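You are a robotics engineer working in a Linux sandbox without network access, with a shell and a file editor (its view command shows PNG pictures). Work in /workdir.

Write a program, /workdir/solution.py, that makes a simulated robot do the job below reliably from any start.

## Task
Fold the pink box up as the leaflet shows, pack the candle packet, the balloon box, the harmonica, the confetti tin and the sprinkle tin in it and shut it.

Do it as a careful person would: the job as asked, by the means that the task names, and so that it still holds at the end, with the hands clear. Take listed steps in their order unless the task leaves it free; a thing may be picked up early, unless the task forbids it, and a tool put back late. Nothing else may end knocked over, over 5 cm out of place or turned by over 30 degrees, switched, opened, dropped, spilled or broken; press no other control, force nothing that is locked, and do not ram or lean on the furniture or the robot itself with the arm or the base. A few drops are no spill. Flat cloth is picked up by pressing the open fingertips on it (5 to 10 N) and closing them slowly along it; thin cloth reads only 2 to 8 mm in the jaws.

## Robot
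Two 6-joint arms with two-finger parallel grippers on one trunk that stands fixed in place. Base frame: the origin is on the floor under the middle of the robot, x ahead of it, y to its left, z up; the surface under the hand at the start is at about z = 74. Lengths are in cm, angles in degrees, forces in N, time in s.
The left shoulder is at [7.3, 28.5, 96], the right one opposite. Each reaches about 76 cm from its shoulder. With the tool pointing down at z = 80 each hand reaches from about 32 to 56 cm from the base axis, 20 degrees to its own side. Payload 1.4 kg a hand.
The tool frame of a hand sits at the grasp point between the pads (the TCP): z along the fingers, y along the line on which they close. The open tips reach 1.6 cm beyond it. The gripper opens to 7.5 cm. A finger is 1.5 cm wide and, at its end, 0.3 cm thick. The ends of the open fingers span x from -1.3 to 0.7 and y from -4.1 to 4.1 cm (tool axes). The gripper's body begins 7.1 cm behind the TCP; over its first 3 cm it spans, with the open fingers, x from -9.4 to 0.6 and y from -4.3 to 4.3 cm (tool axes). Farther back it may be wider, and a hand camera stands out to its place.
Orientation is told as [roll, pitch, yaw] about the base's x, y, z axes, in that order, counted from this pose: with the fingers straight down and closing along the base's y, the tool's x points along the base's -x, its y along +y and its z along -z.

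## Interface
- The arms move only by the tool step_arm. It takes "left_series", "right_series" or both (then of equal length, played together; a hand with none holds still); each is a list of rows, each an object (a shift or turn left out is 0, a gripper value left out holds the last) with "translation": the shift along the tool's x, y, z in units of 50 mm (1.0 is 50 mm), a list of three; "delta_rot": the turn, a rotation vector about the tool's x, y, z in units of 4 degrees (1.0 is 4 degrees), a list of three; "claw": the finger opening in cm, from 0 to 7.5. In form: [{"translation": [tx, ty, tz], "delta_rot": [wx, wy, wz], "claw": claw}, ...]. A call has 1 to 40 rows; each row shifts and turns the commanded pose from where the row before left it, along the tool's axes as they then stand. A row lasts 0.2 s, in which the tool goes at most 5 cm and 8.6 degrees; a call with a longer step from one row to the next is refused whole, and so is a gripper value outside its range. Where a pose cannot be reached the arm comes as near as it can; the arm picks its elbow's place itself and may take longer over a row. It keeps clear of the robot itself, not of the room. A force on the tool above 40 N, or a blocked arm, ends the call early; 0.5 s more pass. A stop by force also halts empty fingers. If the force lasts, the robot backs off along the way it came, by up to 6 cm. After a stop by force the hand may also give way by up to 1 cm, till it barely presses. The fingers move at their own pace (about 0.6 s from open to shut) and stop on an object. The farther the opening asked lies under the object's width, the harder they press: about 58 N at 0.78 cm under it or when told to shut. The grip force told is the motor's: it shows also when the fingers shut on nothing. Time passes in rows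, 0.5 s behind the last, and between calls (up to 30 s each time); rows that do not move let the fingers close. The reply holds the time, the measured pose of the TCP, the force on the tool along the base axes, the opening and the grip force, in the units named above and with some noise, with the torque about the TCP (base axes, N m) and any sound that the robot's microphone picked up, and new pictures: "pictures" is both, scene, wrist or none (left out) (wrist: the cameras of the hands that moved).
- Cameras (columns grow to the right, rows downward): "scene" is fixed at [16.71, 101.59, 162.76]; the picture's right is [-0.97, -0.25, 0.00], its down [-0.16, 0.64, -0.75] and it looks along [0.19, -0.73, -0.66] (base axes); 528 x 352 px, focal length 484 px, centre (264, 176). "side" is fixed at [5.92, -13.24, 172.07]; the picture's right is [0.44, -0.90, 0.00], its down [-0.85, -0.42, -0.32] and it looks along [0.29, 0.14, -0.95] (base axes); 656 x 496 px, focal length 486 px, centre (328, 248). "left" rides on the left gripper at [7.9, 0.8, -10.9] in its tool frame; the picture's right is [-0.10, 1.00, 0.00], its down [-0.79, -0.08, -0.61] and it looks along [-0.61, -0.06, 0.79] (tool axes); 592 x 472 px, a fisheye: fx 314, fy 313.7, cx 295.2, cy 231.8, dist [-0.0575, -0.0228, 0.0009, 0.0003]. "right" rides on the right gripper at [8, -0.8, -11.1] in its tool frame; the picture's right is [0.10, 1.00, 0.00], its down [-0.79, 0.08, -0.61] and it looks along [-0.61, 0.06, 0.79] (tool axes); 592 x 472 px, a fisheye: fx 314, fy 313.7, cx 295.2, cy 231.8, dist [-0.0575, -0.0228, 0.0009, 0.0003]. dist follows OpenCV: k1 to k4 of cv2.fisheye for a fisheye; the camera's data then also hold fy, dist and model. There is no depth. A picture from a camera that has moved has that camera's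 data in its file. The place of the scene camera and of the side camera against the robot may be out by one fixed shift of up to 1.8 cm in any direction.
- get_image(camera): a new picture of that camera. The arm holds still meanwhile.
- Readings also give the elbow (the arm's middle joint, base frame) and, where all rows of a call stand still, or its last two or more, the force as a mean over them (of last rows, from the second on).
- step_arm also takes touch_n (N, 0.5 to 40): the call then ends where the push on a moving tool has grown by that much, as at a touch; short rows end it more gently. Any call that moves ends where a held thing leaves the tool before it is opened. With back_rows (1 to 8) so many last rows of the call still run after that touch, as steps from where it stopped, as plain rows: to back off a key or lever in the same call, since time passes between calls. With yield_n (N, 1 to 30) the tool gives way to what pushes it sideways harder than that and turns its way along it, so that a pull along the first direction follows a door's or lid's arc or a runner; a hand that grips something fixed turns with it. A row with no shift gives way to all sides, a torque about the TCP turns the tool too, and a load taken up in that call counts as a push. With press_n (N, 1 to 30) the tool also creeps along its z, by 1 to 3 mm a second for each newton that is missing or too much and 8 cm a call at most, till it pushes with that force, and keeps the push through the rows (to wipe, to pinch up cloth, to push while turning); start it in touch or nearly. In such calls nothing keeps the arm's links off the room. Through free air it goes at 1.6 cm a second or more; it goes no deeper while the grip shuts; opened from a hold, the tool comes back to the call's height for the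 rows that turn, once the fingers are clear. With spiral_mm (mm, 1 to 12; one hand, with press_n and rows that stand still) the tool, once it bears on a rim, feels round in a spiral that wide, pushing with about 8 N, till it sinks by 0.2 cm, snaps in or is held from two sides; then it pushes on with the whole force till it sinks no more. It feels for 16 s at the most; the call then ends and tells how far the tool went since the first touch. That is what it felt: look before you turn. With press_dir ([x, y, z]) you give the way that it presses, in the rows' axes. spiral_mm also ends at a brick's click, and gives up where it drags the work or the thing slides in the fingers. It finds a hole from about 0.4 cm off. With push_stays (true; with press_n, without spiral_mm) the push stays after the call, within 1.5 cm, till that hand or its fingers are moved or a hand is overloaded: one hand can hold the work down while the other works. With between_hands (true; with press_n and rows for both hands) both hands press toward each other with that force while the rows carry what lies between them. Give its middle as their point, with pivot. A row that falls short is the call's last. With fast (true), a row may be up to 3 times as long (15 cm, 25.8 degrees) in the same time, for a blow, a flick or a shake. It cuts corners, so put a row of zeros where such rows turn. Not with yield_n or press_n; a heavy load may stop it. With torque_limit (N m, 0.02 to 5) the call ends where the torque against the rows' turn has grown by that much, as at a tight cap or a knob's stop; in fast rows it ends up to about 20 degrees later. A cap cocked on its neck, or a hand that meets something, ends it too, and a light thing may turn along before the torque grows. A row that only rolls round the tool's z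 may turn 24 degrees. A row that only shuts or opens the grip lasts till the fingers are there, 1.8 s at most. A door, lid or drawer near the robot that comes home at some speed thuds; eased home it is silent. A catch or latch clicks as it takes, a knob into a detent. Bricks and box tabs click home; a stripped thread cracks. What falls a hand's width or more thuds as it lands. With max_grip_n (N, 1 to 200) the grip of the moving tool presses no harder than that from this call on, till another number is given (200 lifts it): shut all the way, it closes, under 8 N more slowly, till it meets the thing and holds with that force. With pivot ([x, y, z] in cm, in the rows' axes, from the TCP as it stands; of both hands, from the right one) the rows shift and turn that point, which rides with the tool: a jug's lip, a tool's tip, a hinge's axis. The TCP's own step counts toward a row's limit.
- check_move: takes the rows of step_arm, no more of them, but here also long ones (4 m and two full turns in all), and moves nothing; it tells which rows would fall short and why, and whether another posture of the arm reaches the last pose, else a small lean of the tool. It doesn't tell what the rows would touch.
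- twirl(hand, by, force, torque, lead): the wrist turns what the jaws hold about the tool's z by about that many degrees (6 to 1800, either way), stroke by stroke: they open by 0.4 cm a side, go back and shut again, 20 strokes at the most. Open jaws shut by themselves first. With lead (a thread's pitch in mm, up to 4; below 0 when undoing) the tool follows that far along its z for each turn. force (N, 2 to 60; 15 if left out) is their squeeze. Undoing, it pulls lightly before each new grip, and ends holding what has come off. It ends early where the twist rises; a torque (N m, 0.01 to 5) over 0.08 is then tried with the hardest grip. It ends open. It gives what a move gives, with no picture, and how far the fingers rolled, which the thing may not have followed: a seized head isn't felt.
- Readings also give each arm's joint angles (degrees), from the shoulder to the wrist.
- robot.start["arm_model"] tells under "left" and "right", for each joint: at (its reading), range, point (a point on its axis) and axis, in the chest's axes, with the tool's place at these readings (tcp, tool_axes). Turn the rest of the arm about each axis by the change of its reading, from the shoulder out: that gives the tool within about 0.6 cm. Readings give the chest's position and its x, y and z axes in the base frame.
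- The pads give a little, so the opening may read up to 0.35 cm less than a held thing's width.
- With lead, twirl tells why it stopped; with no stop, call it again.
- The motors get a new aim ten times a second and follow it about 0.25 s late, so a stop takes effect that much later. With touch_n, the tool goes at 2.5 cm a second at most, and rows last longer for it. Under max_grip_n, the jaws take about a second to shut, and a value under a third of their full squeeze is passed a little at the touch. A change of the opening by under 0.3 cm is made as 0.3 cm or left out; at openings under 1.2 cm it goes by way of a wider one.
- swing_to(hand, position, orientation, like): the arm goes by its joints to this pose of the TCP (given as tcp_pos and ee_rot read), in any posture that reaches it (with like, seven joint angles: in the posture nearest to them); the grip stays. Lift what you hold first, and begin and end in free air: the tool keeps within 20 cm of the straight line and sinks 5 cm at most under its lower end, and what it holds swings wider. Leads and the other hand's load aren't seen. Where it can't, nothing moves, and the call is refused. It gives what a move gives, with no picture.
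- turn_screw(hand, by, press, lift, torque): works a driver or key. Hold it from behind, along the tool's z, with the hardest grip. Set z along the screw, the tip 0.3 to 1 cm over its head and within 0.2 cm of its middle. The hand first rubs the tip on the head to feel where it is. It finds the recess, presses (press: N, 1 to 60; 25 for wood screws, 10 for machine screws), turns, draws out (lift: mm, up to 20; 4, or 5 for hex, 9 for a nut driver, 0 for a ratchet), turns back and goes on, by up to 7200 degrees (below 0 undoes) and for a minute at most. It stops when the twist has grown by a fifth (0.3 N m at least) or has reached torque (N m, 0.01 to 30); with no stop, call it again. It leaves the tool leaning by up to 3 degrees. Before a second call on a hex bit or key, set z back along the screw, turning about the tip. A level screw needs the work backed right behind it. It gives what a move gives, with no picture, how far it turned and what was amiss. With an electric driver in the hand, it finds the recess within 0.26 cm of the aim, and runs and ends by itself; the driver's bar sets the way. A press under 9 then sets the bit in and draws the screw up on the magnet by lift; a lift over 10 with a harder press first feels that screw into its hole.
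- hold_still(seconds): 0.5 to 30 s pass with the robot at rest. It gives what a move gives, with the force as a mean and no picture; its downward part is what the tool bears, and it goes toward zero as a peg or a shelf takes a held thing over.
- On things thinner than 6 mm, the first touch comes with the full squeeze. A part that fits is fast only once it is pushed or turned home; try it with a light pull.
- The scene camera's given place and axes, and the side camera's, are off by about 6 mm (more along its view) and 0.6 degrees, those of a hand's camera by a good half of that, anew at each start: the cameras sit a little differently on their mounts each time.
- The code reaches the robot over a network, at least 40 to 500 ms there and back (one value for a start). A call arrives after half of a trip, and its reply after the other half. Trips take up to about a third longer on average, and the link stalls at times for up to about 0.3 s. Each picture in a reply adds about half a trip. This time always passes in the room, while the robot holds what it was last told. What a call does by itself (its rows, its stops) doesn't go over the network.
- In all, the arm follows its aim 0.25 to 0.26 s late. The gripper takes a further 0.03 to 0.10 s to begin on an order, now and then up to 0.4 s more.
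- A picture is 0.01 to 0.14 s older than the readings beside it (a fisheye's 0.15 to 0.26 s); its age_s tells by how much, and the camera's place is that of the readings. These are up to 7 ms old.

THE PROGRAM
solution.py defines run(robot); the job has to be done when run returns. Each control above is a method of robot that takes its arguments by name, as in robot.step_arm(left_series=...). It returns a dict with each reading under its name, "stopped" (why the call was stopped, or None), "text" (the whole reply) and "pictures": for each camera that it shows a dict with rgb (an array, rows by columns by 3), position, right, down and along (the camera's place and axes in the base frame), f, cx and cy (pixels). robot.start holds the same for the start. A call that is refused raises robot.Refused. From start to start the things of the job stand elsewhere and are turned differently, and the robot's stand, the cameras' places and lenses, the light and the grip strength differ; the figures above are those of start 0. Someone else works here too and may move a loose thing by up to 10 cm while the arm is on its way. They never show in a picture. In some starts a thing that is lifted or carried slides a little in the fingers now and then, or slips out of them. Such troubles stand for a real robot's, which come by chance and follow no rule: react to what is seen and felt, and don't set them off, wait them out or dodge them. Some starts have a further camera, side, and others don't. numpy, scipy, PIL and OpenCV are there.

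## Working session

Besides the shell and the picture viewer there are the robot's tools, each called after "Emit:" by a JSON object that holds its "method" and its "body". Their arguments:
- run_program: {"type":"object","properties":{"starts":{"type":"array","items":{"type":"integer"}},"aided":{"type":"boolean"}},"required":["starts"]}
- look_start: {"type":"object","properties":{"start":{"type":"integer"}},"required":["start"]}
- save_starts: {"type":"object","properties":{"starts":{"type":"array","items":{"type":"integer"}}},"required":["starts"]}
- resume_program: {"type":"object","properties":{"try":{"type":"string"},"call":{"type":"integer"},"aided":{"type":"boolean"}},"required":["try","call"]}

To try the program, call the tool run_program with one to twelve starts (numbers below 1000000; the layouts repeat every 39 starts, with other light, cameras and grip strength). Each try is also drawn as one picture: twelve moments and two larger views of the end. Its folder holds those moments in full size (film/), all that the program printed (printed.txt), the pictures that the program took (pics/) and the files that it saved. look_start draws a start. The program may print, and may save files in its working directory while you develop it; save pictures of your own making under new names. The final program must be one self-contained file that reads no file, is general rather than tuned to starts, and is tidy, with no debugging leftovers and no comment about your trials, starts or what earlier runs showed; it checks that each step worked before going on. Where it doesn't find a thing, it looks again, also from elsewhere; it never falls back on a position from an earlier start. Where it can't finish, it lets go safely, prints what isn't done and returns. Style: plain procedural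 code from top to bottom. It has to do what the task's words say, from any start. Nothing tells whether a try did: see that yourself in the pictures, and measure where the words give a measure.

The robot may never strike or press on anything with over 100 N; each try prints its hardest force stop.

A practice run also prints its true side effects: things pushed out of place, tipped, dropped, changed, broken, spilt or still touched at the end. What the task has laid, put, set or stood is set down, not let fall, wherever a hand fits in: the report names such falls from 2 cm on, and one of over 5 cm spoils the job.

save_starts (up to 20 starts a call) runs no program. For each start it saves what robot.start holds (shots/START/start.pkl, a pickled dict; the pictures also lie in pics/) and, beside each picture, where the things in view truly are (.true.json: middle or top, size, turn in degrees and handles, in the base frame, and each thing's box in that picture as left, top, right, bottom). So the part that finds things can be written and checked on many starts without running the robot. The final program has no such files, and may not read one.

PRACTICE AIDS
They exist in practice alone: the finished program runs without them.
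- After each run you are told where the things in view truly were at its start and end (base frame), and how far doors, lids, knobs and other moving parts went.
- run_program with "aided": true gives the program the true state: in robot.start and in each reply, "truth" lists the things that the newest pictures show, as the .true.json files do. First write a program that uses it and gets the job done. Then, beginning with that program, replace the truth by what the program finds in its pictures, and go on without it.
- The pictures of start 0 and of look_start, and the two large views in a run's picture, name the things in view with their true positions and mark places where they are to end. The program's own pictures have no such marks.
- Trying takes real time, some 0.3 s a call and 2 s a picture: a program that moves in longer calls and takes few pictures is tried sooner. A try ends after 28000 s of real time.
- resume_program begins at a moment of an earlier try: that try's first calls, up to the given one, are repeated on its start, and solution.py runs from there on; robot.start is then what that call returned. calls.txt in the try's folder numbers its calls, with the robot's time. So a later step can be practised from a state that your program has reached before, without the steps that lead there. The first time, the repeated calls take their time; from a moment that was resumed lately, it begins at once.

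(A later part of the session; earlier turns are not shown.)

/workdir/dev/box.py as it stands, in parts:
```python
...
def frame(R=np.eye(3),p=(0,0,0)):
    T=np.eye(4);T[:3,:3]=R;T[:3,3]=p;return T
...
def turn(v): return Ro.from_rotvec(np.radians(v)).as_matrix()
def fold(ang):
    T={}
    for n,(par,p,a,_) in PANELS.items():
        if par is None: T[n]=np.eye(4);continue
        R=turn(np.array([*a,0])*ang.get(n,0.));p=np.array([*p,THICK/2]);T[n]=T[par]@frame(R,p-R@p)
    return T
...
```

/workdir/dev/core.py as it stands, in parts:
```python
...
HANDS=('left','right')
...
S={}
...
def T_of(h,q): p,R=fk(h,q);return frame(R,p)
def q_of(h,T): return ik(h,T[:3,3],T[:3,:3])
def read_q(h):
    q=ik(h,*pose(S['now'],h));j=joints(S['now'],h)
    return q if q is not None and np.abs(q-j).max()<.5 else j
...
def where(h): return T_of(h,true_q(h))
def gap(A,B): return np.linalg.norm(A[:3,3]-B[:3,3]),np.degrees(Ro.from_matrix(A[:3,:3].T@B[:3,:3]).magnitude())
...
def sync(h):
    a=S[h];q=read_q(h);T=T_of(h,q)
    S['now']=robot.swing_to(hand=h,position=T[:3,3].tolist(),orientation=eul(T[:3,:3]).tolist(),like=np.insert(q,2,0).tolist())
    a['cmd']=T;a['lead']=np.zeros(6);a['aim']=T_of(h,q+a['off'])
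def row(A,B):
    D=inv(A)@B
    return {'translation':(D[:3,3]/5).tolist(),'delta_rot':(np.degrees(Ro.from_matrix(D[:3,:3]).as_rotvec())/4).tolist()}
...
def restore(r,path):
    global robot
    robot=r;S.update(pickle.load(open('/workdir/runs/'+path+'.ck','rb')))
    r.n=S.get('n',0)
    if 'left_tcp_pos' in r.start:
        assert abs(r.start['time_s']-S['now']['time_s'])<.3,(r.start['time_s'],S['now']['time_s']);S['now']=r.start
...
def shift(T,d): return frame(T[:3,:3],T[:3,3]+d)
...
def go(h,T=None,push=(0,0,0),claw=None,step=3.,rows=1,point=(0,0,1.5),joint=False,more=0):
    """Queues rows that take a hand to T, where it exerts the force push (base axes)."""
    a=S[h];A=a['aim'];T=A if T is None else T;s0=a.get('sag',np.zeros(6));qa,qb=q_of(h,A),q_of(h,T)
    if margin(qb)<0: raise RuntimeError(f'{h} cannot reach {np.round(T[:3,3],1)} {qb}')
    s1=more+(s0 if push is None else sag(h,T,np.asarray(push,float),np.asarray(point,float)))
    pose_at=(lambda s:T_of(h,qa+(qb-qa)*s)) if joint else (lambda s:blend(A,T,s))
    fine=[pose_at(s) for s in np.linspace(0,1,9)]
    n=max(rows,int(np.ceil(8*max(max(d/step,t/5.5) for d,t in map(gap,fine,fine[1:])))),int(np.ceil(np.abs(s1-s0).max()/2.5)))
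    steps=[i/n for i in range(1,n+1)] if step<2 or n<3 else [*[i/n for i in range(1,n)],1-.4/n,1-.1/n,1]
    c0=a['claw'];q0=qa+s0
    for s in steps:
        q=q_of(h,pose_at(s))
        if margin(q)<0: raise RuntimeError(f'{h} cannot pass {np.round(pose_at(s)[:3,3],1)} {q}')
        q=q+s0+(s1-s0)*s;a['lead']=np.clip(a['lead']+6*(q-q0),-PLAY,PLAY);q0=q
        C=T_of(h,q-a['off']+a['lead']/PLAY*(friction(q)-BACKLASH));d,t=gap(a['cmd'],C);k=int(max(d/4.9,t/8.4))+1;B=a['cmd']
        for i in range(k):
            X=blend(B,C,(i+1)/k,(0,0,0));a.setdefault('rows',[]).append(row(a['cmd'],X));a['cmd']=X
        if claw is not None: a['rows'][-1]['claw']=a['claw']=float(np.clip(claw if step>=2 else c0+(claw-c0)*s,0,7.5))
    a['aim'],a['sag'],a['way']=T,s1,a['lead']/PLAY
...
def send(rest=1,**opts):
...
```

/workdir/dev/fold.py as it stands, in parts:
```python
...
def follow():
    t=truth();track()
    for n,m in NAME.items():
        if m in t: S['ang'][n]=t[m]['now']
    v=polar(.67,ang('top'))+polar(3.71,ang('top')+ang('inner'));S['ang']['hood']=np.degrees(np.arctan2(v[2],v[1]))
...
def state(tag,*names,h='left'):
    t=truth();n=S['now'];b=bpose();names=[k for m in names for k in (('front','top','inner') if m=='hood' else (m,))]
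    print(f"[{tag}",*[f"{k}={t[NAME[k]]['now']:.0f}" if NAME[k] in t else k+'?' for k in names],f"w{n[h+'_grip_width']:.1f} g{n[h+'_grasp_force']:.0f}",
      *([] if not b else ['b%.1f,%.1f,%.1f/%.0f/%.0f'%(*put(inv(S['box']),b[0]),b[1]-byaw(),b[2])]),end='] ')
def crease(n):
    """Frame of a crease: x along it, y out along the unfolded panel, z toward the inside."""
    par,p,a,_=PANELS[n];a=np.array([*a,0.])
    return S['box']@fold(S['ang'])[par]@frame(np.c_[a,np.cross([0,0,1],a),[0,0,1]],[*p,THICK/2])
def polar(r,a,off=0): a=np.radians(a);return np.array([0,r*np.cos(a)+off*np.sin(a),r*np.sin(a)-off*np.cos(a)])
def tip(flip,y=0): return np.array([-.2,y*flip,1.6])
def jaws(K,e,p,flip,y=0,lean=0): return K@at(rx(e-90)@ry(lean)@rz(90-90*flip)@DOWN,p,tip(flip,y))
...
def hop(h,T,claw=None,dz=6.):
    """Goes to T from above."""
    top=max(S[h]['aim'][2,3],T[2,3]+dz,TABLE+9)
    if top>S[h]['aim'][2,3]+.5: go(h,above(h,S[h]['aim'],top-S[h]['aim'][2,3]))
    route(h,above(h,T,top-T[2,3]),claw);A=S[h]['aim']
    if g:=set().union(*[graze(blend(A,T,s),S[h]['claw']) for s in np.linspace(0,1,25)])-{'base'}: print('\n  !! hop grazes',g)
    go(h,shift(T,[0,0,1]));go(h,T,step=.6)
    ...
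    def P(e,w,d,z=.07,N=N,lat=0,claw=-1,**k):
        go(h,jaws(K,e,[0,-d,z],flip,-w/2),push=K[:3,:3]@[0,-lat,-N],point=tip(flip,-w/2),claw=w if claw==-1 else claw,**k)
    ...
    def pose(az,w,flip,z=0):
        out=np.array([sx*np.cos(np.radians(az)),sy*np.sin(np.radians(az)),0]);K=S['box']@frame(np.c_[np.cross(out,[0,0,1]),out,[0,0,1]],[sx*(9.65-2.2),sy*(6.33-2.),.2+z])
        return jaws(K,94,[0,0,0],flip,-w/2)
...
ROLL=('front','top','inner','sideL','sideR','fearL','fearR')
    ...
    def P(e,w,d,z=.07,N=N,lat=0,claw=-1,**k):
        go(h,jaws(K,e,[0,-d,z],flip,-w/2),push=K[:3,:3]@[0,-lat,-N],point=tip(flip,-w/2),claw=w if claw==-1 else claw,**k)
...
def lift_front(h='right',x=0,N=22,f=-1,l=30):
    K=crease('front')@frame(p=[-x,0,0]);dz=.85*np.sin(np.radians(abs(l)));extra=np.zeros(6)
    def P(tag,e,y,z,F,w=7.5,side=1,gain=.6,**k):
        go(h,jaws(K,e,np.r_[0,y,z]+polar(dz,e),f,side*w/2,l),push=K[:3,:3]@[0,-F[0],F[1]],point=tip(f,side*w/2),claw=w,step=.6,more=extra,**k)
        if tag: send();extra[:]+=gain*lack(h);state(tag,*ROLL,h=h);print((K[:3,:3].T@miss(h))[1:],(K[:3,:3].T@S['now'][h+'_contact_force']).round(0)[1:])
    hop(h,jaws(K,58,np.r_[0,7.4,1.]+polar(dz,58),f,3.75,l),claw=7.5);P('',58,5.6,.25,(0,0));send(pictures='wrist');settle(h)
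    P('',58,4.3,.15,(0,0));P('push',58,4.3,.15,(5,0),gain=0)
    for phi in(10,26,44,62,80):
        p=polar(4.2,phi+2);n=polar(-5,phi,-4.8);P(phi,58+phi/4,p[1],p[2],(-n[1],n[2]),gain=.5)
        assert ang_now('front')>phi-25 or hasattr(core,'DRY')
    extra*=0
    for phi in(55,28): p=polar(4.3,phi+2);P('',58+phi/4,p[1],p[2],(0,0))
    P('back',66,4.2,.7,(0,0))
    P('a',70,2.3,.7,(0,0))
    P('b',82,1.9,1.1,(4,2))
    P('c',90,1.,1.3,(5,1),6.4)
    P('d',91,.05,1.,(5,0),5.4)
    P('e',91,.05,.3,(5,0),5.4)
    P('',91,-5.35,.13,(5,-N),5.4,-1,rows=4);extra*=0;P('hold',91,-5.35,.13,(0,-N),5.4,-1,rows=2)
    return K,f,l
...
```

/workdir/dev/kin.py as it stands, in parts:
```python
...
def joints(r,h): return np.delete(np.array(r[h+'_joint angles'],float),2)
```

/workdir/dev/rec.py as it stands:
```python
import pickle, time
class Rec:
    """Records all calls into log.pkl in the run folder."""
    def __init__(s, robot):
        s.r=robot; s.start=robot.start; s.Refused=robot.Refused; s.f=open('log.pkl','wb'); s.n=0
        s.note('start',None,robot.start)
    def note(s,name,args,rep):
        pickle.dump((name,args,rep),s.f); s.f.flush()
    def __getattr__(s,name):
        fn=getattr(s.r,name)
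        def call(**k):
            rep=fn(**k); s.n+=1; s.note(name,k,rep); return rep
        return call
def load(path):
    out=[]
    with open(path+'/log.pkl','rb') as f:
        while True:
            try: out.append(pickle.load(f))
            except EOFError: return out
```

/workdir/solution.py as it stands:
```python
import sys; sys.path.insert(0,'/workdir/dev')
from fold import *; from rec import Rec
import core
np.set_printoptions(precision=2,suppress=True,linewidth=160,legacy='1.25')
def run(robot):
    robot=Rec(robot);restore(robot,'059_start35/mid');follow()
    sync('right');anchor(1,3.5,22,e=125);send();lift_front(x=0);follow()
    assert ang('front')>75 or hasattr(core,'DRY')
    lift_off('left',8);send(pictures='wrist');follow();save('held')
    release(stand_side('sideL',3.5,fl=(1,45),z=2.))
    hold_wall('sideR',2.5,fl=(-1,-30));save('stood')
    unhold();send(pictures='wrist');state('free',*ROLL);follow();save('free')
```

Emit:
{"method": "resume_program", "body": {"try": "059_start35", "call": 192, "aided": true}}

```text
start 35: the program crashed; ended at 613 s after 11 calls; force stops 0; side effects: bd box is still touched; bd box roll is still touched; picture: runs/063_start35/film.png
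truly, at the start (base frame, cm): pink box middle [40.7, 4.7, 74.1], turned 14.0 degrees; candle packet middle [32.0, -19.2, 74.8], turned -130.0 degrees; pink box inside top [40.6, 4.9, 74.3], turned 14.0 degrees; balloon box middle [42.7, -21.8, 74.9], turned 4.0 degrees; harmonica middle [38.5, -31.6, 74.8], turned -1.0 degrees; confetti tin middle [59.4, -16.5, 74.8], turned 159.0 degrees; sprinkle tin middle [50.8, -19.1, 74.9], turned -72.0 degrees; pink box left side middle [29.4, 1.9, 74.1], turned to 0.0 degrees (shut 90.0, open 0.0); pink box left back ear middle [27.4, 10.2, 74.1], turned to 0.0 degrees (shut 90.0, open 0.0); pink box left front ear middle [31.6, -6.6, 74.1], turned to 0.0 degrees (shut 90.0, open 0.0); pink box back wall middle [38.6, 13.1, 74.1], turned to -0.0 degrees (shut 90.0, open 0.0); pink box front wall middle [42.8, -3.7, 74.1], turned to -0.0 degrees (shut 90.0, open 0.0); pink box left lid wing middle [26.2, 18.6, 74.1], turned to 0.0 degrees (shut 90.0, open 0.0); pink box wall top middle [43.3, -5.9, 74.1], turned to -0.0 degrees (shut 90.0, open 0.0); pink box inner wall middle [43.9, -8.1, 74.1], turned to 0.0 degrees (shut 90.0, open 0.0); pink box lid middle [36.6, 20.9, 74.1], turned to -0.0 degrees (shut 90.0, open 0.0)
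truly, at the end (base frame, cm): pink box middle [40.8, 15.5, 74.1], turned 1.0 degrees; candle packet middle [32.0, -19.2, 74.8], turned -130.0 degrees; pink box inside top [40.8, 15.7, 74.3], turned 1.0 degrees; balloon box middle [42.7, -21.8, 74.9], turned 4.0 degrees; harmonica middle [38.5, -31.6, 74.8], turned -1.0 degrees; confetti tin middle [59.4, -16.5, 74.8], turned 159.0 degrees; sprinkle tin middle [50.8, -19.1, 74.9], turned -72.0 degrees; pink box inner wall middle [41.0, 6.3, 79.1], turned to 1.1 degrees (shut 90.0, open 0.0); pink box back wall middle [40.6, 24.1, 74.1], turned to 0.0 degrees (shut 90.0, open 0.0); pink box wall top middle [41.0, 5.9, 76.9], turned to 62.4 degrees (shut 90.0, open 0.0); pink box front wall middle [41.0, 7.3, 75.4], turned to 38.4 degrees (shut 90.0, open 0.0); pink box left front ear middle [32.0, 7.8, 76.9], turned to 60.1 degrees (shut 90.0, open 0.0); pink box right back ear middle [50.0, 23.4, 76.8], turned to 52.2 degrees (shut 90.0, open 0.0); pink box left back ear middle [31.6, 22.6, 76.9], turned to 66.0 degrees (shut 90.0, open 0.0); pink box right front ear middle [50.1, 8.1, 76.9], turned to 58.1 degrees (shut 90.0, open 0.0); pink box right side middle [51.6, 15.7, 75.7], turned to 53.5 degrees (shut 90.0, open 0.0)
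truly, parts that move: pink box left side turns from 90 (shut) to 0 (open) degrees: 0 at the start, 0 to 89 on the way, 56.4 at the end; pink box left back ear turns from 90 (shut) to 0 (open) degrees: 0 at the start, 0 to 66 on the way, 66 at the end; pink box left front ear turns from 90 (shut) to 0 (open) degrees: 0 at the start, 0 to 60.2 on the way, 60.1 at the end; pink box back wall turns from 90 (shut) to 0 (open) degrees: -0 at the start, -0.1 to -0 on the way, 0 at the end; pink box front wall turns from 90 (shut) to 0 (open) degrees: -0 at the start, -0 to 38.4 on the way, 38.4 at the end; pink box left lid wing turns from 90 (shut) to 0 (open) degrees: 0 at the start, 0 to 0.1 on the way, 0.1 at the end; pink box wall top turns from 90 (shut) to 0 (open) degrees: -0 at the start, -0 to 62.4 on the way, 62.4 at the end; pink box inner wall turns from 90 (shut) to 0 (open) degrees: 0 at the start, 0 to 1.4 on the way, 1.1 at the end
[push front=1 top=58 inner=1 sideL? sideR=55 fearL=60 fearR=51 w7.5 g0 b0.4,0.3,0.1/-0/0] [ 0.23 -0.36] [ 5. -1.]
[10 front=8 top=62 inner=1 sideL? sideR=55 fearL=60 fearR=51 w7.5 g0 b0.4,0.3,0.1/-0/0] [ 0.24 -0.35] [ 6. -2.]
[26 front=21 top=62 inner=1 sideL? sideR=55 fearL=60 fearR=51 w7.5 g0 b0.4,0.3,0.1/-0/0] [ 0.25 -0.13] [ 8. -2.]
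[44 front=34 top=62 inner=1 sideL? sideR=54 fearL=60 fearR=53 w7.5 g1 b0.4,0.3,0.1/-0/0] [0.01 0.14] [ 7. -1.]
[62 front=37 top=62 inner=1 sideL? sideR=54 fearL=60 fearR=57 w7.5 g0 b0.4,0.3,0.1/-0/0] [-0.85  0.83] [8. 1.]
[80 front=38 top=62 inner=1 sideL? sideR=54 fearL=60 fearR=58 w7.5 g0 b0.4,0.3,0.1/-0/0] [-1.95  1.32] [9. 2.]
Traceback (most recent call last):
  File "solution.py", line 7, in run
    sync('right');anchor(1,3.5,22,e=125);send();lift_front(x=0);follow()
                                                ~~~~~~~~~~^^^^^
  File "/workdir/dev/fold.py", line 187, in lift_front
    assert ang_now('front')>phi-25 or hasattr(core,'DRY')
           ^^^^^^^^^^^^^^^^^^^^^^^^^^^^^^^^^^^^^^^^^^^^^^
AssertionError
```

```bash
cd /workdir
python - <<'E'
s=open('dev/fold.py').read()
a=s.index("    for phi in(10,26,44,62,80):");b=s.index("    extra*=0\n    for phi in(55,28)")
s=s[:a]+'''    swing(h,K,lambda a:jaws(K,58+a/4,polar(4.2,a)+polar(dz,58+a/4),f,3.75,l),tip(f,3.75),82,5,lambda a:4+a/20,ROLL)
'''+s[b:]
s=s.replace('''    P('b',82,1.9,1.1,(4,2))
    P('c',90,1.,1.3,(5,1),6.4)
    P('d',91,.05,1.,(5,0),5.4)
''','''    P('b',82,1.9,1.1,(3,1.5))
    P('c',90,1.,1.3,(5,1),6.4)
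    P('d',91,.05,1.,(6,0),5.4)
''').replace("P('e',91,.05,.3,(5,0),5.4)","P('e',91,.05,.3,(6,0),5.4)").replace("P('',91,-5.35,.13,(5,-N)","P('',91,-5.35,.13,(6,-N)")
s+='''
def swing(h,K,pose,point,goal,force,inward=lambda a:0,show=(),most=13,stride=18):
    """Pushes a panel round its crease; pose(a) puts the finger on it at angle a, and the push grows while the panel lags."""
    arm=lambda T:put(inv(K)@T,point)[1:];turn_of=lambda v:np.degrees(np.arctan2(v[1],v[0]))%360
    grid=np.arange(-10,goal+30,5.);table=np.degrees(np.unwrap([np.arctan2(*arm(pose(a))[::-1]) for a in grid]))
    now=lambda:float(np.interp((turn_of(arm(where(h)))+45)%360-45,table,grid))
    a=now();push=force/2
    for k in range(14):
        b=min(goal,a+(stride if k else stride/2));m=np.interp((a+b)/2,grid,table)
        go(h,pose(b),push=K[:3,:3]@polar(-inward(a),m,-push),point=point,step=.6);send();a=now();v=arm(where(h))
        state('%.0f>%.0f r%.1f F%.1f'%(b,a,np.hypot(*v),push),*show,h=h);print()
        if a>goal-4: return True
        push=float(np.clip(push+(0 if k else force/2)+np.clip(1.5*np.radians(b-a)*np.hypot(*v),-1.5,1.5),0,most))
    return False
'''
open('dev/fold.py','w').write(s)
E
python tools/dry.py 2>&1 | grep -E '!!|Error|line'
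```

```text
  !! hop grazes {'bearL'}
  !! call 22 {'table left': (-2.1, 2, 16)}
```

Emit:
{"method": "resume_program", "body": {"try": "059_start35", "call": 192, "aided": true}}

```text
start 35: the program crashed; ended at 608 s after 7 calls; force stops 0; side effects: bd box is still touched; bd box inner is still touched; bd box right back ear is still touched; picture: runs/064_start35/film.png
truly, at the start (base frame, cm): pink box middle [40.7, 4.7, 74.1], turned 14.0 degrees; candle packet middle [32.0, -19.2, 74.8], turned -130.0 degrees; pink box inside top [40.6, 4.9, 74.3], turned 14.0 degrees; balloon box middle [42.7, -21.8, 74.9], turned 4.0 degrees; harmonica middle [38.5, -31.6, 74.8], turned -1.0 degrees; confetti tin middle [59.4, -16.5, 74.8], turned 159.0 degrees; sprinkle tin middle [50.8, -19.1, 74.9], turned -72.0 degrees; pink box left side middle [29.4, 1.9, 74.1], turned to 0.0 degrees (shut 90.0, open 0.0); pink box left back ear middle [27.4, 10.2, 74.1], turned to 0.0 degrees (shut 90.0, open 0.0); pink box left front ear middle [31.6, -6.6, 74.1], turned to 0.0 degrees (shut 90.0, open 0.0); pink box back wall middle [38.6, 13.1, 74.1], turned to -0.0 degrees (shut 90.0, open 0.0); pink box front wall middle [42.8, -3.7, 74.1], turned to -0.0 degrees (shut 90.0, open 0.0); pink box left lid wing middle [26.2, 18.6, 74.1], turned to 0.0 degrees (shut 90.0, open 0.0); pink box wall top middle [43.3, -5.9, 74.1], turned to -0.0 degrees (shut 90.0, open 0.0); pink box inner wall middle [43.9, -8.1, 74.1], turned to 0.0 degrees (shut 90.0, open 0.0); pink box lid middle [36.6, 20.9, 74.1], turned to -0.0 degrees (shut 90.0, open 0.0)
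truly, at the end (base frame, cm): pink box middle [40.9, 15.7, 74.2], turned 1.0 degrees; candle packet middle [32.0, -19.2, 74.8], turned -130.0 degrees; pink box inside top [40.9, 15.9, 74.4], turned 1.0 degrees; balloon box middle [42.7, -21.8, 74.9], turned 4.0 degrees; harmonica middle [38.5, -31.6, 74.8], turned -1.0 degrees; confetti tin middle [59.4, -16.5, 74.8], turned 159.0 degrees; sprinkle tin middle [50.8, -19.1, 74.9], turned -72.0 degrees; pink box inner wall middle [41.1, 4.1, 77.1], turned to 1.3 degrees (shut 90.0, open 0.0); pink box front wall middle [41.1, 7.1, 74.5], turned to 6.2 degrees (shut 90.0, open 0.0); pink box wall top middle [41.1, 5.1, 75.1], turned to 57.3 degrees (shut 90.0, open 0.0); pink box back wall middle [40.7, 24.4, 74.2], turned to 0.5 degrees (shut 90.0, open 0.0); pink box left front ear middle [32.1, 8.1, 77.1], turned to 60.1 degrees (shut 90.0, open 0.0); pink box right back ear middle [50.0, 23.7, 76.7], turned to 52.3 degrees (shut 90.0, open 0.0); pink box left back ear middle [31.7, 22.8, 76.9], turned to 66.0 degrees (shut 90.0, open 0.0); pink box right front ear middle [50.3, 8.1, 77.0], turned to 50.7 degrees (shut 90.0, open 0.0); pink box right side middle [51.6, 16.0, 75.8], turned to 55.1 degrees (shut 90.0, open 0.0)
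truly, parts that move: pink box left side turns from 90 (shut) to 0 (open) degrees: 0 at the start, 0 to 89 on the way, 56.4 at the end; pink box left back ear turns from 90 (shut) to 0 (open) degrees: 0 at the start, 0 to 66 on the way, 66 at the end; pink box left front ear turns from 90 (shut) to 0 (open) degrees: 0 at the start, 0 to 60.2 on the way, 60.1 at the end; pink box back wall turns from 90 (shut) to 0 (open) degrees: -0 at the start, -0.1 to 0.5 on the way, 0.5 at the end; pink box front wall turns from 90 (shut) to 0 (open) degrees: -0 at the start, -0 to 6.2 on the way, 6.2 at the end; pink box left lid wing turns from 90 (shut) to 0 (open) degrees: 0 at the start, 0 to 0.1 on the way, 0.1 at the end; pink box wall top turns from 90 (shut) to 0 (open) degrees: -0 at the start, -0 to 58 on the way, 57.3 at the end; pink box inner wall turns from 90 (shut) to 0 (open) degrees: 0 at the start, 0 to 1.3 on the way, 1.3 at the end
[push front=1 top=58 inner=1 sideL? sideR=55 fearL=60 fearR=51 w7.5 g0 b0.4,0.3,0.1/-0/0] [ 0.24 -0.24] [5. 0.]
[14>12 r4.3 F2.5 front=6 top=58 inner=1 sideL? sideR=55 fearL=60 fearR=51 w7.5 g0 b0.4,0.3,0.1/-0/0] 
STOP stopped in row 3 (right hand): the arm was blocked (hand on something outsi []
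Traceback (most recent call last):
  File "solution.py", line 7, in run
    sync('right');anchor(1,3.5,22,e=125);send();lift_front(x=0);follow()
                                                ~~~~~~~~~~^^^^^
  File "/workdir/dev/fold.py", line 185, in lift_front
    swing(h,K,lambda a:jaws(K,58+a/4,polar(4.2,a)+polar(dz,58+a/4),f,3.75,l),tip(f,3.75),82,5,lambda a:4+a/20,ROLL)
    ~~~~~^^^^^^^^^^^^^^^^^^^^^^^^^^^^^^^^^^^^^^^^^^^^^^^^^^^^^^^^^^^^^^^^^^^^^^^^^^^^^^^^^^^^^^^^^^^^^^^^^^^^^^^^^^
  File "/workdir/dev/fold.py", line 286, in swing
    go(h,pose(b),push=K[:3,:3]@polar(-inward(a),m,-push),point=point,step=.6);send();a=now();v=arm(where(h))
                                                                              ~~~~^^
  File "/workdir/dev/core.py", line 198, in send
    if STRICT: raise RuntimeError('stopped')
               ^^^^^^^^^^^^^^^^^^^^^^^^^^^^^
RuntimeError: stopped
```

```bash
cd /workdir; cat > tmp/t.py <<'E'
import sys; sys.path.insert(0,'/workdir/dev')
from fold import *; import rec
np.set_printoptions(precision=2,suppress=True,linewidth=160,legacy='1.25')
L=rec.load('/workdir/runs/064_start35')
for n,a,r in L[-3:]:
    print(n,[ (np.round(x['translation'],2).tolist(),np.round(x.get('delta_rot',0),2).tolist()) for x in a['right_series']])
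    print(r['stopped'],r['right_tcp_pos'],r['right_joint angles'],r['right_contact_force'],r['left_tcp_pos'],r['left_contact_force'])
E
python tmp/t.py
```

```text
step_arm [([0.05, 0.04, 0.04], [0.05, 0.04, 0.01]), ([0.03, 0.07, 0.05], [-0.0, 0.0, 0.0]), ([0.03, 0.07, 0.05], [-0.0, 0.0, 0.0]), ([-0.18, 0.65, -0.16], [-1.51, -0.22, -0.01]), ([-0.02, 0.38, -0.02], [-0.93, -0.0, 0.0]), ([0, 0, 0], 0)]
None [39.49, 7.63, 78.93] [43.9, 38.6, 0.0, 114.0, -18.5, 87.8, 48.8] [-0.1, -5.2, 0.1] [41.47, 20.39, 75.4] [-1.5, 0.3, 22.3]
step_arm [([-0.09, 0.06, -0.01], [0.52, -0.18, -0.4]), ([-0.09, 0.15, -0.02], [0.23, -0.13, -0.18]), ([0, 0, 0], 0)]
None [39.54, 7.95, 79.24] [44.9, 38.5, 0.0, 110.6, -12.5, 90.2, 47.9] [-0.1, -5.3, -2.0] [41.47, 20.39, 75.4] [-0.7, 1.2, 23.2]
step_arm [([-0.1, 0.33, -0.02], [-0.06, -0.14, -0.19]), ([-0.1, 0.33, -0.02], [-0.06, -0.13, -0.17]), ([0, 0, 0], 0)]
stopped in row 3 (right hand): the arm was blocked (hand on something outside); the commanded pose is now the measured one [39.46, 7.96, 79.67] [46.6, 38.4, 0.0, 105.6, -2.9, 95.1, 47.1] [0.0, 0.0, -0.2] [41.25, 19.89, 76.05] [0.5, 0.3, 0.9]
```

```bash
cd /workdir; cat > tmp/t.py <<'E'
import sys; sys.path.insert(0,'/workdir/dev')
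from fold import *; import rec,glob,os
np.set_printoptions(precision=1,suppress=True,linewidth=160,legacy='1.25')
def scan(run,ck=None):
    L=rec.load('/workdir/runs/'+run);C={}
    if ck:
        s=pickle.load(open('/workdir/runs/'+ck+'.ck','rb'));C={h:s[h]['cmd'] for h in HANDS}
    for n,a,r in L[1:]:
        if n=='swing_to': C[a['hand']]=frame(rot(a['orientation']),a['position'])
        if n!='step_arm': continue
        for h in HANDS:
            rows=a.get(h+'_series')
            if not rows or h not in C: continue
            k=len(rows)
            if r['stopped']: k=int(r['stopped'].split('row ')[1].split()[0])
            for x in rows[:k]: C[h]=C[h]@frame(turn(4*np.array(x.get('delta_rot',[0,0,0.]))),5*np.array(x['translation']))
            p,R=pose(r,h);q=q_of(h,C[h]);d,t=gap(C[h],frame(R,p))
            if q is not None and (d>6 or r['stopped']): print(run[:3],h[0],len(rows),'%.1f %.0f'%(d,t),q-joints(r,h),(r['stopped'] or '')[:80])
            if r['stopped']: C[h]=frame(R,p)
scan('064_start35','059_start35/mid');scan('063_start35','059_start35/mid');scan('060_start35','059_start35/mid');scan('059_start35','058_start35/creased');scan('056_start35','053_start35/stood')
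E
python tmp/t.py; grep -l "blocked" runs/*/printed.txt
```

```text
064 l 35 7.3 13 [-0.1  6.   2.2 -4.1 12.4 -3.3] 
064 r 3 8.5 15 [ 2.1 -2.6 -2.5 -8.2 -5.   1.7] stopped in row 3 (right hand): the arm was blocked (hand on something outside); 
063 l 35 7.3 13 [-0.1  6.   2.2 -4.1 12.4 -3.3] 
063 r 3 7.5 13 [ 1.6 -2.3 -2.8 -6.6 -3.8  1.3] 
060 l 35 7.3 13 [-0.1  6.   2.1 -4.1 12.5 -3.3] 
060 r 8 17.6 31 [-2.   8.9  6.1 14.8  1.2 -2.4] stopped in row 8 (right hand): the arm was blocked (hand on something outside); 
059 l 35 7.3 13 [-0.1  6.   2.1 -4.1 12.5 -3.3] 
059 r 4 7.0 12 [ 1.3 -2.7 -2.1 -6.2 -2.8  1.6] 
059 r 5 6.3 12 [ 1.8 -0.2 -2.4 -8.1 -3.4  1.4] 
059 r 4 7.1 14 [  2.4   1.5  -2.9 -10.5  -5.4   2.8] 
059 r 4 8.8 19 [  2.5   1.3  -2.3 -14.6  -7.5   3.2] 
059 r 8 12.5 18 [-0.1  9.7  4.1  3.2 -6.  -0.5] 
059 l 2 6.4 16 [ 0.8  3.3  2.6  3.9 12.2  1.5] 
059 l 2 8.3 22 [ 1.   4.   3.2  6.  16.1  1.5] 
059 l 15 9.5 18 [ 0.4  4.9  3.9  2.2 14.2 -2.1] 
056 l 3 6.2 10 [ 0.   3.8  0.7 -4.9  9.9 -1.9] 
056 l 4 6.2 10 [-0.   4.1  0.6 -4.3  9.7 -1.8] 
runs/029_start35/printed.txt
runs/030_start35/printed.txt
runs/060_start35/printed.txt
runs/064_start35/printed.txt
```

```bash
cd /workdir; python - <<'E'
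import sys; sys.path.insert(0,'/workdir/dev')
import rec
L=rec.load('/workdir/runs/064_start35');r=L[-1][2];print({k:v for k,v in r.items() if k not in('text','truth','pictures')}); print(L[-2][2]['time_s'])
E
grep -h -B1 blocked runs/029_start35/printed.txt runs/030_start35/printed.txt | cut -c1-250; ls runs/064_start35/pics runs/064_start35/film | head -30
```

```text
{'stopped': 'stopped in row 3 (right hand): the arm was blocked (hand on something outside); the commanded pose is now the measured one', 'time_s': 607.8, 'left_tcp_pos': [41.25, 19.89, 76.05], 'left_ee_rot': [-35.3, 2.8, 6.0], 'left_contact_force': [0.5, 0.3, 0.9], 'left_moment': [-0.05, 0.09, 0.03], 'left_grip_width': 0.0, 'left_grasp_force': 39.0, 'left_joint angles': [0.0, 46.0, 0.0, 101.9, 30.6, 54.6, 7.4], 'left_elbow': [26.98, 29.99, 114.41], 'right_tcp_pos': [39.46, 7.96, 79.67], 'right_ee_rot': [28.1, -28.6, -9.6], 'right_contact_force': [0.0, 0.0, -0.2], 'right_moment': [-0.02, 0.03, -0.02], 'right_grip_width': 7.49, 'right_grasp_force': 0.0, 'right_joint angles': [46.6, 38.4, 0.0, 105.6, -2.9, 95.1, 47.1], 'right_elbow': [18.59, -16.6, 116.72], "right joints allow a turn about the tool's z of": [70.0, -170.0], 'chest position': [-0.01, 0.0, 95.99], 'chest axes': [[1.0, 0.0, 0.0], [0.0, 1.0, 0.0], [0.0, 0.0, 1.0]], 'stops so far': '4, the hardest at 40 N', 'stopped in row 3 (right hand)': 'the arm was blocked (hand on something outside); the commanded pose is now the measured one'}
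606.1
                                     ^^^^^^^^^^^^^^^^^^^^^^^^^^^^^^^^^^^^^^^^^^^^^^^^^^^^^^^^^
RuntimeError: STOP stopped in row 10 (left hand): the arm was blocked (hand on something outside); the commanded pose is now the measured one []
--
[top sideR=25 w5.2 g0 b-0.2,0.5,0.2/1/0] [open sideR=25 w7.5 g0 b-1.3,0.8,0.2/-0/0] 
STOP stopped in row 20 (left hand): the arm was blocked (hand on something outsi []
[top sideR=30 w5.1 g0 b-1.0,0.6,0.2/-0/0] [open sideR=30 w7.5 g0 b-1.6,0.8,0.2/-1/0] 
STOP stopped in row 20 (left hand): the arm was blocked (hand on something outsi []
--
CK sides 109 262.9
STOP stopped in row 24 (left hand): the arm was blocked (arm near the robot's bo []
runs/064_start35/film:
00_573s.png
01_573s.png
02_573s.png
03_605s.png
04_605s.png
05_605s.png
06_605s.png
07_605s.png
08_605s.png
09_608s.png
10_608s.png
11_608s.png

runs/064_start35/pics:
250_left.json
250_left.png
253_right.json
253_right.png
```

```bash
cd /workdir; cat > solution.py <<'E'
import sys; sys.path.insert(0,'/workdir/dev')
from fold import *; from rec import Rec
import core
np.set_printoptions(precision=1,suppress=True,linewidth=160,legacy='1.25')
def run(robot):
    robot=Rec(robot);restore(robot,'059_start35/mid');follow();core.STRICT=False
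    h='right';sync(h);K=crease('front')@frame(p=[0,10,-.13]);T=jaws(K,58,[0,0,.5],-1,0,30)
    for pat in([[.5]*40],[[1.]*5,[1.65]*2,[1.65]*2,[1.65]*2,[1.65]*2],[[1.]*5,[.8]*4,[.8]*4,[.8]*4,[.8]*4],[[3.]*6]):
        hop(h,T,claw=0);send();out=[]
        for steps in pat:
            for d in steps:
                a=S[h];X=shift(a['cmd'],[0,0,-d]);a.setdefault('rows',[]).append(row(a['cmd'],X));a['cmd']=X
            ok=send();n=S['now'];out.append((len(steps),round(n[h+'_contact_force'][2])))
            if not ok: break
        print(out);sync(h)
E
python tools/dry.py 2>&1 | grep -E '!!|Error|line'
```

```text
  !! call 3 {'table right': (-15.7, 0, 1)}
  !! call 5 {'table right': (-0.8, 5, 6)}
  !! call 6 {'table right': (-4.1, 2, 3)}
  !! call 7 {'table right': (-7.4, 2, 3)}
  !! call 8 {'table right': (-10.7, 2, 3)}
  !! call 9 {'table right': (-14.0, 2, 3)}
  !! call 11 {'table right': (-0.8, 5, 6)}
  !! call 12 {'table right': (-4.0, 4, 5)}
  !! call 13 {'table right': (-7.2, 4, 5)}
  !! call 14 {'table right': (-10.4, 4, 5)}
  !! call 15 {'table right': (-13.6, 4, 5)}
  !! call 17 {'table right': (-13.8, 6, 7)}
```

Emit:
{"method": "resume_program", "body": {"try": "059_start35", "call": 192}}

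```text
start 35: the program ran to its end; ended at 613 s after 13 calls; force stops 4, the hardest at 58 N; side effects: none; picture: runs/065_start35/film.png
truly, at the start (base frame, cm): pink box middle [40.7, 4.7, 74.1], turned 14.0 degrees; candle packet middle [32.0, -19.2, 74.8], turned -130.0 degrees; pink box inside top [40.6, 4.9, 74.3], turned 14.0 degrees; balloon box middle [42.7, -21.8, 74.9], turned 4.0 degrees; harmonica middle [38.5, -31.6, 74.8], turned -1.0 degrees; confetti tin middle [59.4, -16.5, 74.8], turned 159.0 degrees; sprinkle tin middle [50.8, -19.1, 74.9], turned -72.0 degrees; pink box left side middle [29.4, 1.9, 74.1], turned to 0.0 degrees (shut 90.0, open 0.0); pink box left back ear middle [27.4, 10.2, 74.1], turned to 0.0 degrees (shut 90.0, open 0.0); pink box left front ear middle [31.6, -6.6, 74.1], turned to 0.0 degrees (shut 90.0, open 0.0); pink box back wall middle [38.6, 13.1, 74.1], turned to -0.0 degrees (shut 90.0, open 0.0); pink box front wall middle [42.8, -3.7, 74.1], turned to -0.0 degrees (shut 90.0, open 0.0); pink box left lid wing middle [26.2, 18.6, 74.1], turned to 0.0 degrees (shut 90.0, open 0.0); pink box wall top middle [43.3, -5.9, 74.1], turned to -0.0 degrees (shut 90.0, open 0.0); pink box inner wall middle [43.9, -8.1, 74.1], turned to 0.0 degrees (shut 90.0, open 0.0); pink box lid middle [36.6, 20.9, 74.1], turned to -0.0 degrees (shut 90.0, open 0.0)
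truly, at the end (base frame, cm): pink box middle [40.8, 15.6, 74.2], turned 2.0 degrees; candle packet middle [32.0, -19.2, 74.8], turned -130.0 degrees; pink box inside top [40.8, 15.8, 74.3], turned 2.0 degrees; balloon box middle [42.7, -21.8, 74.9], turned 4.0 degrees; harmonica middle [38.5, -31.6, 74.8], turned -1.0 degrees; confetti tin middle [59.4, -16.5, 74.8], turned 159.0 degrees; sprinkle tin middle [50.8, -19.1, 74.9], turned -72.0 degrees; pink box left side middle [30.1, 15.2, 75.8], turned to 56.4 degrees (shut 90.0, open 0.0); pink box inner wall middle [41.2, 3.6, 76.3], turned to 1.3 degrees (shut 90.0, open 0.0); pink box wall top middle [41.2, 4.8, 74.4], turned to 54.8 degrees (shut 90.0, open 0.0); pink box left back ear middle [31.6, 22.5, 76.9], turned to 66.0 degrees (shut 90.0, open 0.0); pink box front wall middle [41.1, 7.0, 74.2], turned to 0.1 degrees (shut 90.0, open 0.0); pink box left front ear middle [32.1, 7.8, 76.9], turned to 60.1 degrees (shut 90.0, open 0.0); pink box right front ear middle [50.4, 8.1, 76.8], turned to 50.7 degrees (shut 90.0, open 0.0); pink box back wall middle [40.5, 24.2, 74.2], turned to -0.0 degrees (shut 90.0, open 0.0); pink box left lid wing middle [29.6, 32.2, 74.2], turned to 0.1 degrees (shut 90.0, open 0.0)
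truly, parts that move: pink box left side turns from 90 (shut) to 0 (open) degrees: 0 at the start, 0 to 89 on the way, 56.4 at the end; pink box left back ear turns from 90 (shut) to 0 (open) degrees: 0 at the start, 0 to 66 on the way, 66 at the end; pink box left front ear turns from 90 (shut) to 0 (open) degrees: 0 at the start, 0 to 60.2 on the way, 60.1 at the end; pink box back wall turns from 90 (shut) to 0 (open) degrees: -0 at the start, -0.1 to -0 on the way, -0 at the end; pink box front wall turns from 90 (shut) to 0 (open) degrees: -0 at the start, -0 to 0.1 on the way, 0.1 at the end; pink box left lid wing turns from 90 (shut) to 0 (open) degrees: 0 at the start, 0 to 0.1 on the way, 0.1 at the end; pink box wall top turns from 90 (shut) to 0 (open) degrees: -0 at the start, -0 to 55 on the way, 54.8 at the end; pink box inner wall turns from 90 (shut) to 0 (open) degrees: 0 at the start, 0 to 1.3 on the way, 1.3 at the end
STOP stopped in row 8 (right hand): the force on the tool passed its limit at 44 []
[(40, 0)]
STOP stopped in row 5 (right hand): the force on the tool passed its limit at 53 []
[(5, 3)]
STOP stopped in row 5 (right hand): the force on the tool passed its limit at 51 []
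[(5, 3)]
STOP stopped in row 3 (right hand): the force on the tool passed its limit at 58 []
[(6, 5)]
```

```bash
cd /workdir; cat > solution.py <<'E'
import sys; sys.path.insert(0,'/workdir/dev')
from fold import *; from rec import Rec
import core
np.set_printoptions(precision=1,suppress=True,linewidth=160,legacy='1.25')
def run(robot):
    robot=Rec(robot);restore(robot,'059_start35/mid');follow();core.STRICT=False
    h='right';sync(h);K=crease('front')@frame(p=[0,10,-.13])
    for e,pat in((58,[(0,0,n,8) for n in(8,14,20,26,32)]),(58,[(0,0,n,1) for n in(8,14,20,26,32)]),(58,[(0,0,20,8),(0,-4,20,1),(0,4,20,1),(0,0,20,1),(4,0,20,1),(-4,0,20,1)]),(90,[(0,0,n,8) for n in(8,14,20,26,32)]),(90,[(0,0,n,1) for n in(8,14,20,26,32)])):
        hop(h,jaws(K,e,[0,0,.4],-1,0,30),claw=0);send();out=[]
        for fx,fy,n,rows in pat:
            go(h,push=K[:3,:3]@[fx,fy,-n],step=.5,rows=rows);k=len(S[h]['rows']);C=S[h]['cmd'];ok=send();d,t=gap(C,T_of(h,read_q(h)))
            out.append('N%d r%d F%d d%.0f/%.0f'%(n,k,S['now'][h+'_contact_force'][2],d,t))
            if not ok: break
        print(out);go(h,rows=3);send();sync(h)
E
python tools/dry.py 2>&1 | grep -E 'Error|line'
```

```text
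(no output)
```

Emit:
{"method": "resume_program", "body": {"try": "059_start35", "call": 192}}

```text
start 35: the program ran to its end; ended at 663 s after 36 calls; force stops 0; side effects: none; picture: runs/066_start35/film.png
truly, at the start (base frame, cm): pink box middle [40.7, 4.7, 74.1], turned 14.0 degrees; candle packet middle [32.0, -19.2, 74.8], turned -130.0 degrees; pink box inside top [40.6, 4.9, 74.3], turned 14.0 degrees; balloon box middle [42.7, -21.8, 74.9], turned 4.0 degrees; harmonica middle [38.5, -31.6, 74.8], turned -1.0 degrees; confetti tin middle [59.4, -16.5, 74.8], turned 159.0 degrees; sprinkle tin middle [50.8, -19.1, 74.9], turned -72.0 degrees; pink box left side middle [29.4, 1.9, 74.1], turned to 0.0 degrees (shut 90.0, open 0.0); pink box left back ear middle [27.4, 10.2, 74.1], turned to 0.0 degrees (shut 90.0, open 0.0); pink box left front ear middle [31.6, -6.6, 74.1], turned to 0.0 degrees (shut 90.0, open 0.0); pink box back wall middle [38.6, 13.1, 74.1], turned to -0.0 degrees (shut 90.0, open 0.0); pink box front wall middle [42.8, -3.7, 74.1], turned to -0.0 degrees (shut 90.0, open 0.0); pink box left lid wing middle [26.2, 18.6, 74.1], turned to 0.0 degrees (shut 90.0, open 0.0); pink box wall top middle [43.3, -5.9, 74.1], turned to -0.0 degrees (shut 90.0, open 0.0); pink box inner wall middle [43.9, -8.1, 74.1], turned to 0.0 degrees (shut 90.0, open 0.0); pink box lid middle [36.6, 20.9, 74.1], turned to -0.0 degrees (shut 90.0, open 0.0)
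truly, at the end (base frame, cm): pink box middle [40.8, 15.6, 74.2], turned 2.0 degrees; candle packet middle [32.0, -19.2, 74.8], turned -130.0 degrees; pink box inside top [40.8, 15.8, 74.3], turned 2.0 degrees; balloon box middle [42.7, -21.8, 74.9], turned 4.0 degrees; harmonica middle [38.5, -31.6, 74.8], turned -1.0 degrees; confetti tin middle [59.4, -16.5, 74.8], turned 159.0 degrees; sprinkle tin middle [50.8, -19.1, 74.9], turned -72.0 degrees; pink box inner wall middle [41.2, 3.6, 76.3], turned to 1.3 degrees (shut 90.0, open 0.0); pink box left side middle [30.1, 15.2, 75.8], turned to 56.4 degrees (shut 90.0, open 0.0); pink box wall top middle [41.2, 4.8, 74.4], turned to 54.8 degrees (shut 90.0, open 0.0); pink box front wall middle [41.1, 7.0, 74.2], turned to 0.1 degrees (shut 90.0, open 0.0); pink box left back ear middle [31.6, 22.5, 76.9], turned to 66.0 degrees (shut 90.0, open 0.0); pink box left front ear middle [32.1, 7.8, 76.9], turned to 60.1 degrees (shut 90.0, open 0.0); pink box right front ear middle [50.4, 8.1, 76.8], turned to 50.7 degrees (shut 90.0, open 0.0); pink box back wall middle [40.5, 24.2, 74.2], turned to -0.0 degrees (shut 90.0, open 0.0); pink box left lid wing middle [29.6, 32.2, 74.2], turned to 0.1 degrees (shut 90.0, open 0.0)
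truly, parts that move: pink box left side turns from 90 (shut) to 0 (open) degrees: 0 at the start, 0 to 89 on the way, 56.4 at the end; pink box left back ear turns from 90 (shut) to 0 (open) degrees: 0 at the start, 0 to 66 on the way, 66 at the end; pink box left front ear turns from 90 (shut) to 0 (open) degrees: 0 at the start, 0 to 60.2 on the way, 60.1 at the end; pink box back wall turns from 90 (shut) to 0 (open) degrees: -0 at the start, -0.1 to -0 on the way, -0 at the end; pink box front wall turns from 90 (shut) to 0 (open) degrees: -0 at the start, -0 to 0.1 on the way, 0.1 at the end; pink box left lid wing turns from 90 (shut) to 0 (open) degrees: 0 at the start, 0 to 0.1 on the way, 0.1 at the end; pink box wall top turns from 90 (shut) to 0 (open) degrees: -0 at the start, -0 to 55 on the way, 54.8 at the end; pink box inner wall turns from 90 (shut) to 0 (open) degrees: 0 at the start, 0 to 1.3 on the way, 1.3 at the end
STOP stopped in row 9 (right hand): the arm was blocked (hand on something outsi []
['N8 r8 F9 d6/11', 'N14 r8 F15 d10/19', 'N20 r8 F23 d14/26', 'N26 r8 F4 d19/36']
STOP stopped in row 3 (right hand): the arm was blocked (hand on something outsi []
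['N8 r3 F10 d6/11', 'N14 r2 F13 d10/18', 'N20 r2 F0 d16/29']
STOP stopped in row 4 (right hand): the arm was blocked (hand on something outsi []
['N20 r8 F22 d14/26', 'N20 r2 F17 d11/20', 'N20 r3 F1 d17/33']
['N8 r8 F9 d5/8', 'N14 r8 F15 d8/13', 'N20 r8 F21 d11/18', 'N26 r8 F25 d13/23', 'N32 r8 F30 d16/28']
['N8 r2 F8 d5/8', 'N14 r1 F14 d8/13', 'N20 r1 F20 d11/18', 'N26 r1 F24 d13/23', 'N32 r1 F30 d16/28']
```

```bash
cd /workdir; sed -i 's/^scan(.*$/scan("066_start35","059_start35\/mid")/; s/(d>6 or/(d>12 or/' tmp/t.py; sed -i "s/print(run\[:3\],h\[0\],len(rows),/print(run[:3],h[0],len(rows),joints(r,h),/" tmp/t.py; python tmp/t.py | cut -c1-130
```

```text
066 r 9 [ 33.6  36.6 128.8 -27.7  81.3  40.8] 14.1 26 [-0.2  6.5  3.5 15.6  4.8 -3. ] 
066 r 9 [ 33.6  36.3 129.1 -30.   80.6  41.2] 19.1 36 [-0.2  8.6  4.4 22.8  6.9 -4.2] stopped in row 9 (right hand): the arm was b
066 r 3 [ 33.   36.2 128.4 -29.8  80.6  41.1] 15.6 29 [-0.4  6.9  3.9 17.7  5.5 -3.3] stopped in row 3 (right hand): the arm was b
066 r 9 [ 33.   36.7 128.4 -27.3  81.3  40.6] 14.2 26 [-0.1  6.4  3.9 15.2  4.8 -2.8] 
066 r 4 [ 32.9  36.2 128.3 -29.4  80.2  41. ] 17.4 33 [-1.3  7.2  4.7 19.7  8.9 -4. ] stopped in row 4 (right hand): the arm was b
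066 r 9 [ 44.9  41.  106.    9.7 107.7  36.4] 13.0 23 [ 0.   7.7  4.7  9.7 -4.5 -0.3] 
066 r 9 [ 44.9  41.2 106.1   9.6 107.6  36.3] 15.7 28 [ 0.   9.4  5.7 12.2 -5.5 -0.2] 
066 r 2 [ 44.8  41.  106.    9.4 107.3  37. ] 13.1 23 [ 0.1  7.7  4.7 10.  -4.1  0. ] 
066 r 2 [ 44.9  41.3 106.    9.5 107.2  37. ] 15.7 28 [ 0.   9.3  5.8 12.3 -5.1  0. ] 
```

```bash
cd /workdir
python - <<'E'
s=open('dev/core.py').read()
s=s.replace("    pose_at=(lambda","    s1=s1*min(1,14.5/(np.abs(s1).max()+1e-9))\n    pose_at=(lambda")
open('dev/core.py','w').write(s)
s=open('dev/fold.py').read()
s=s.replace("point=point,step=.6);send();a=now()","point=point,step=.6,rows=5);send();a=now()")
open('dev/fold.py','w').write(s)
E
cp runs/064_start35/solution.py solution.py; python tools/dry.py 2>&1 | grep -E 'Error|line'
```

```text
(no output)
```

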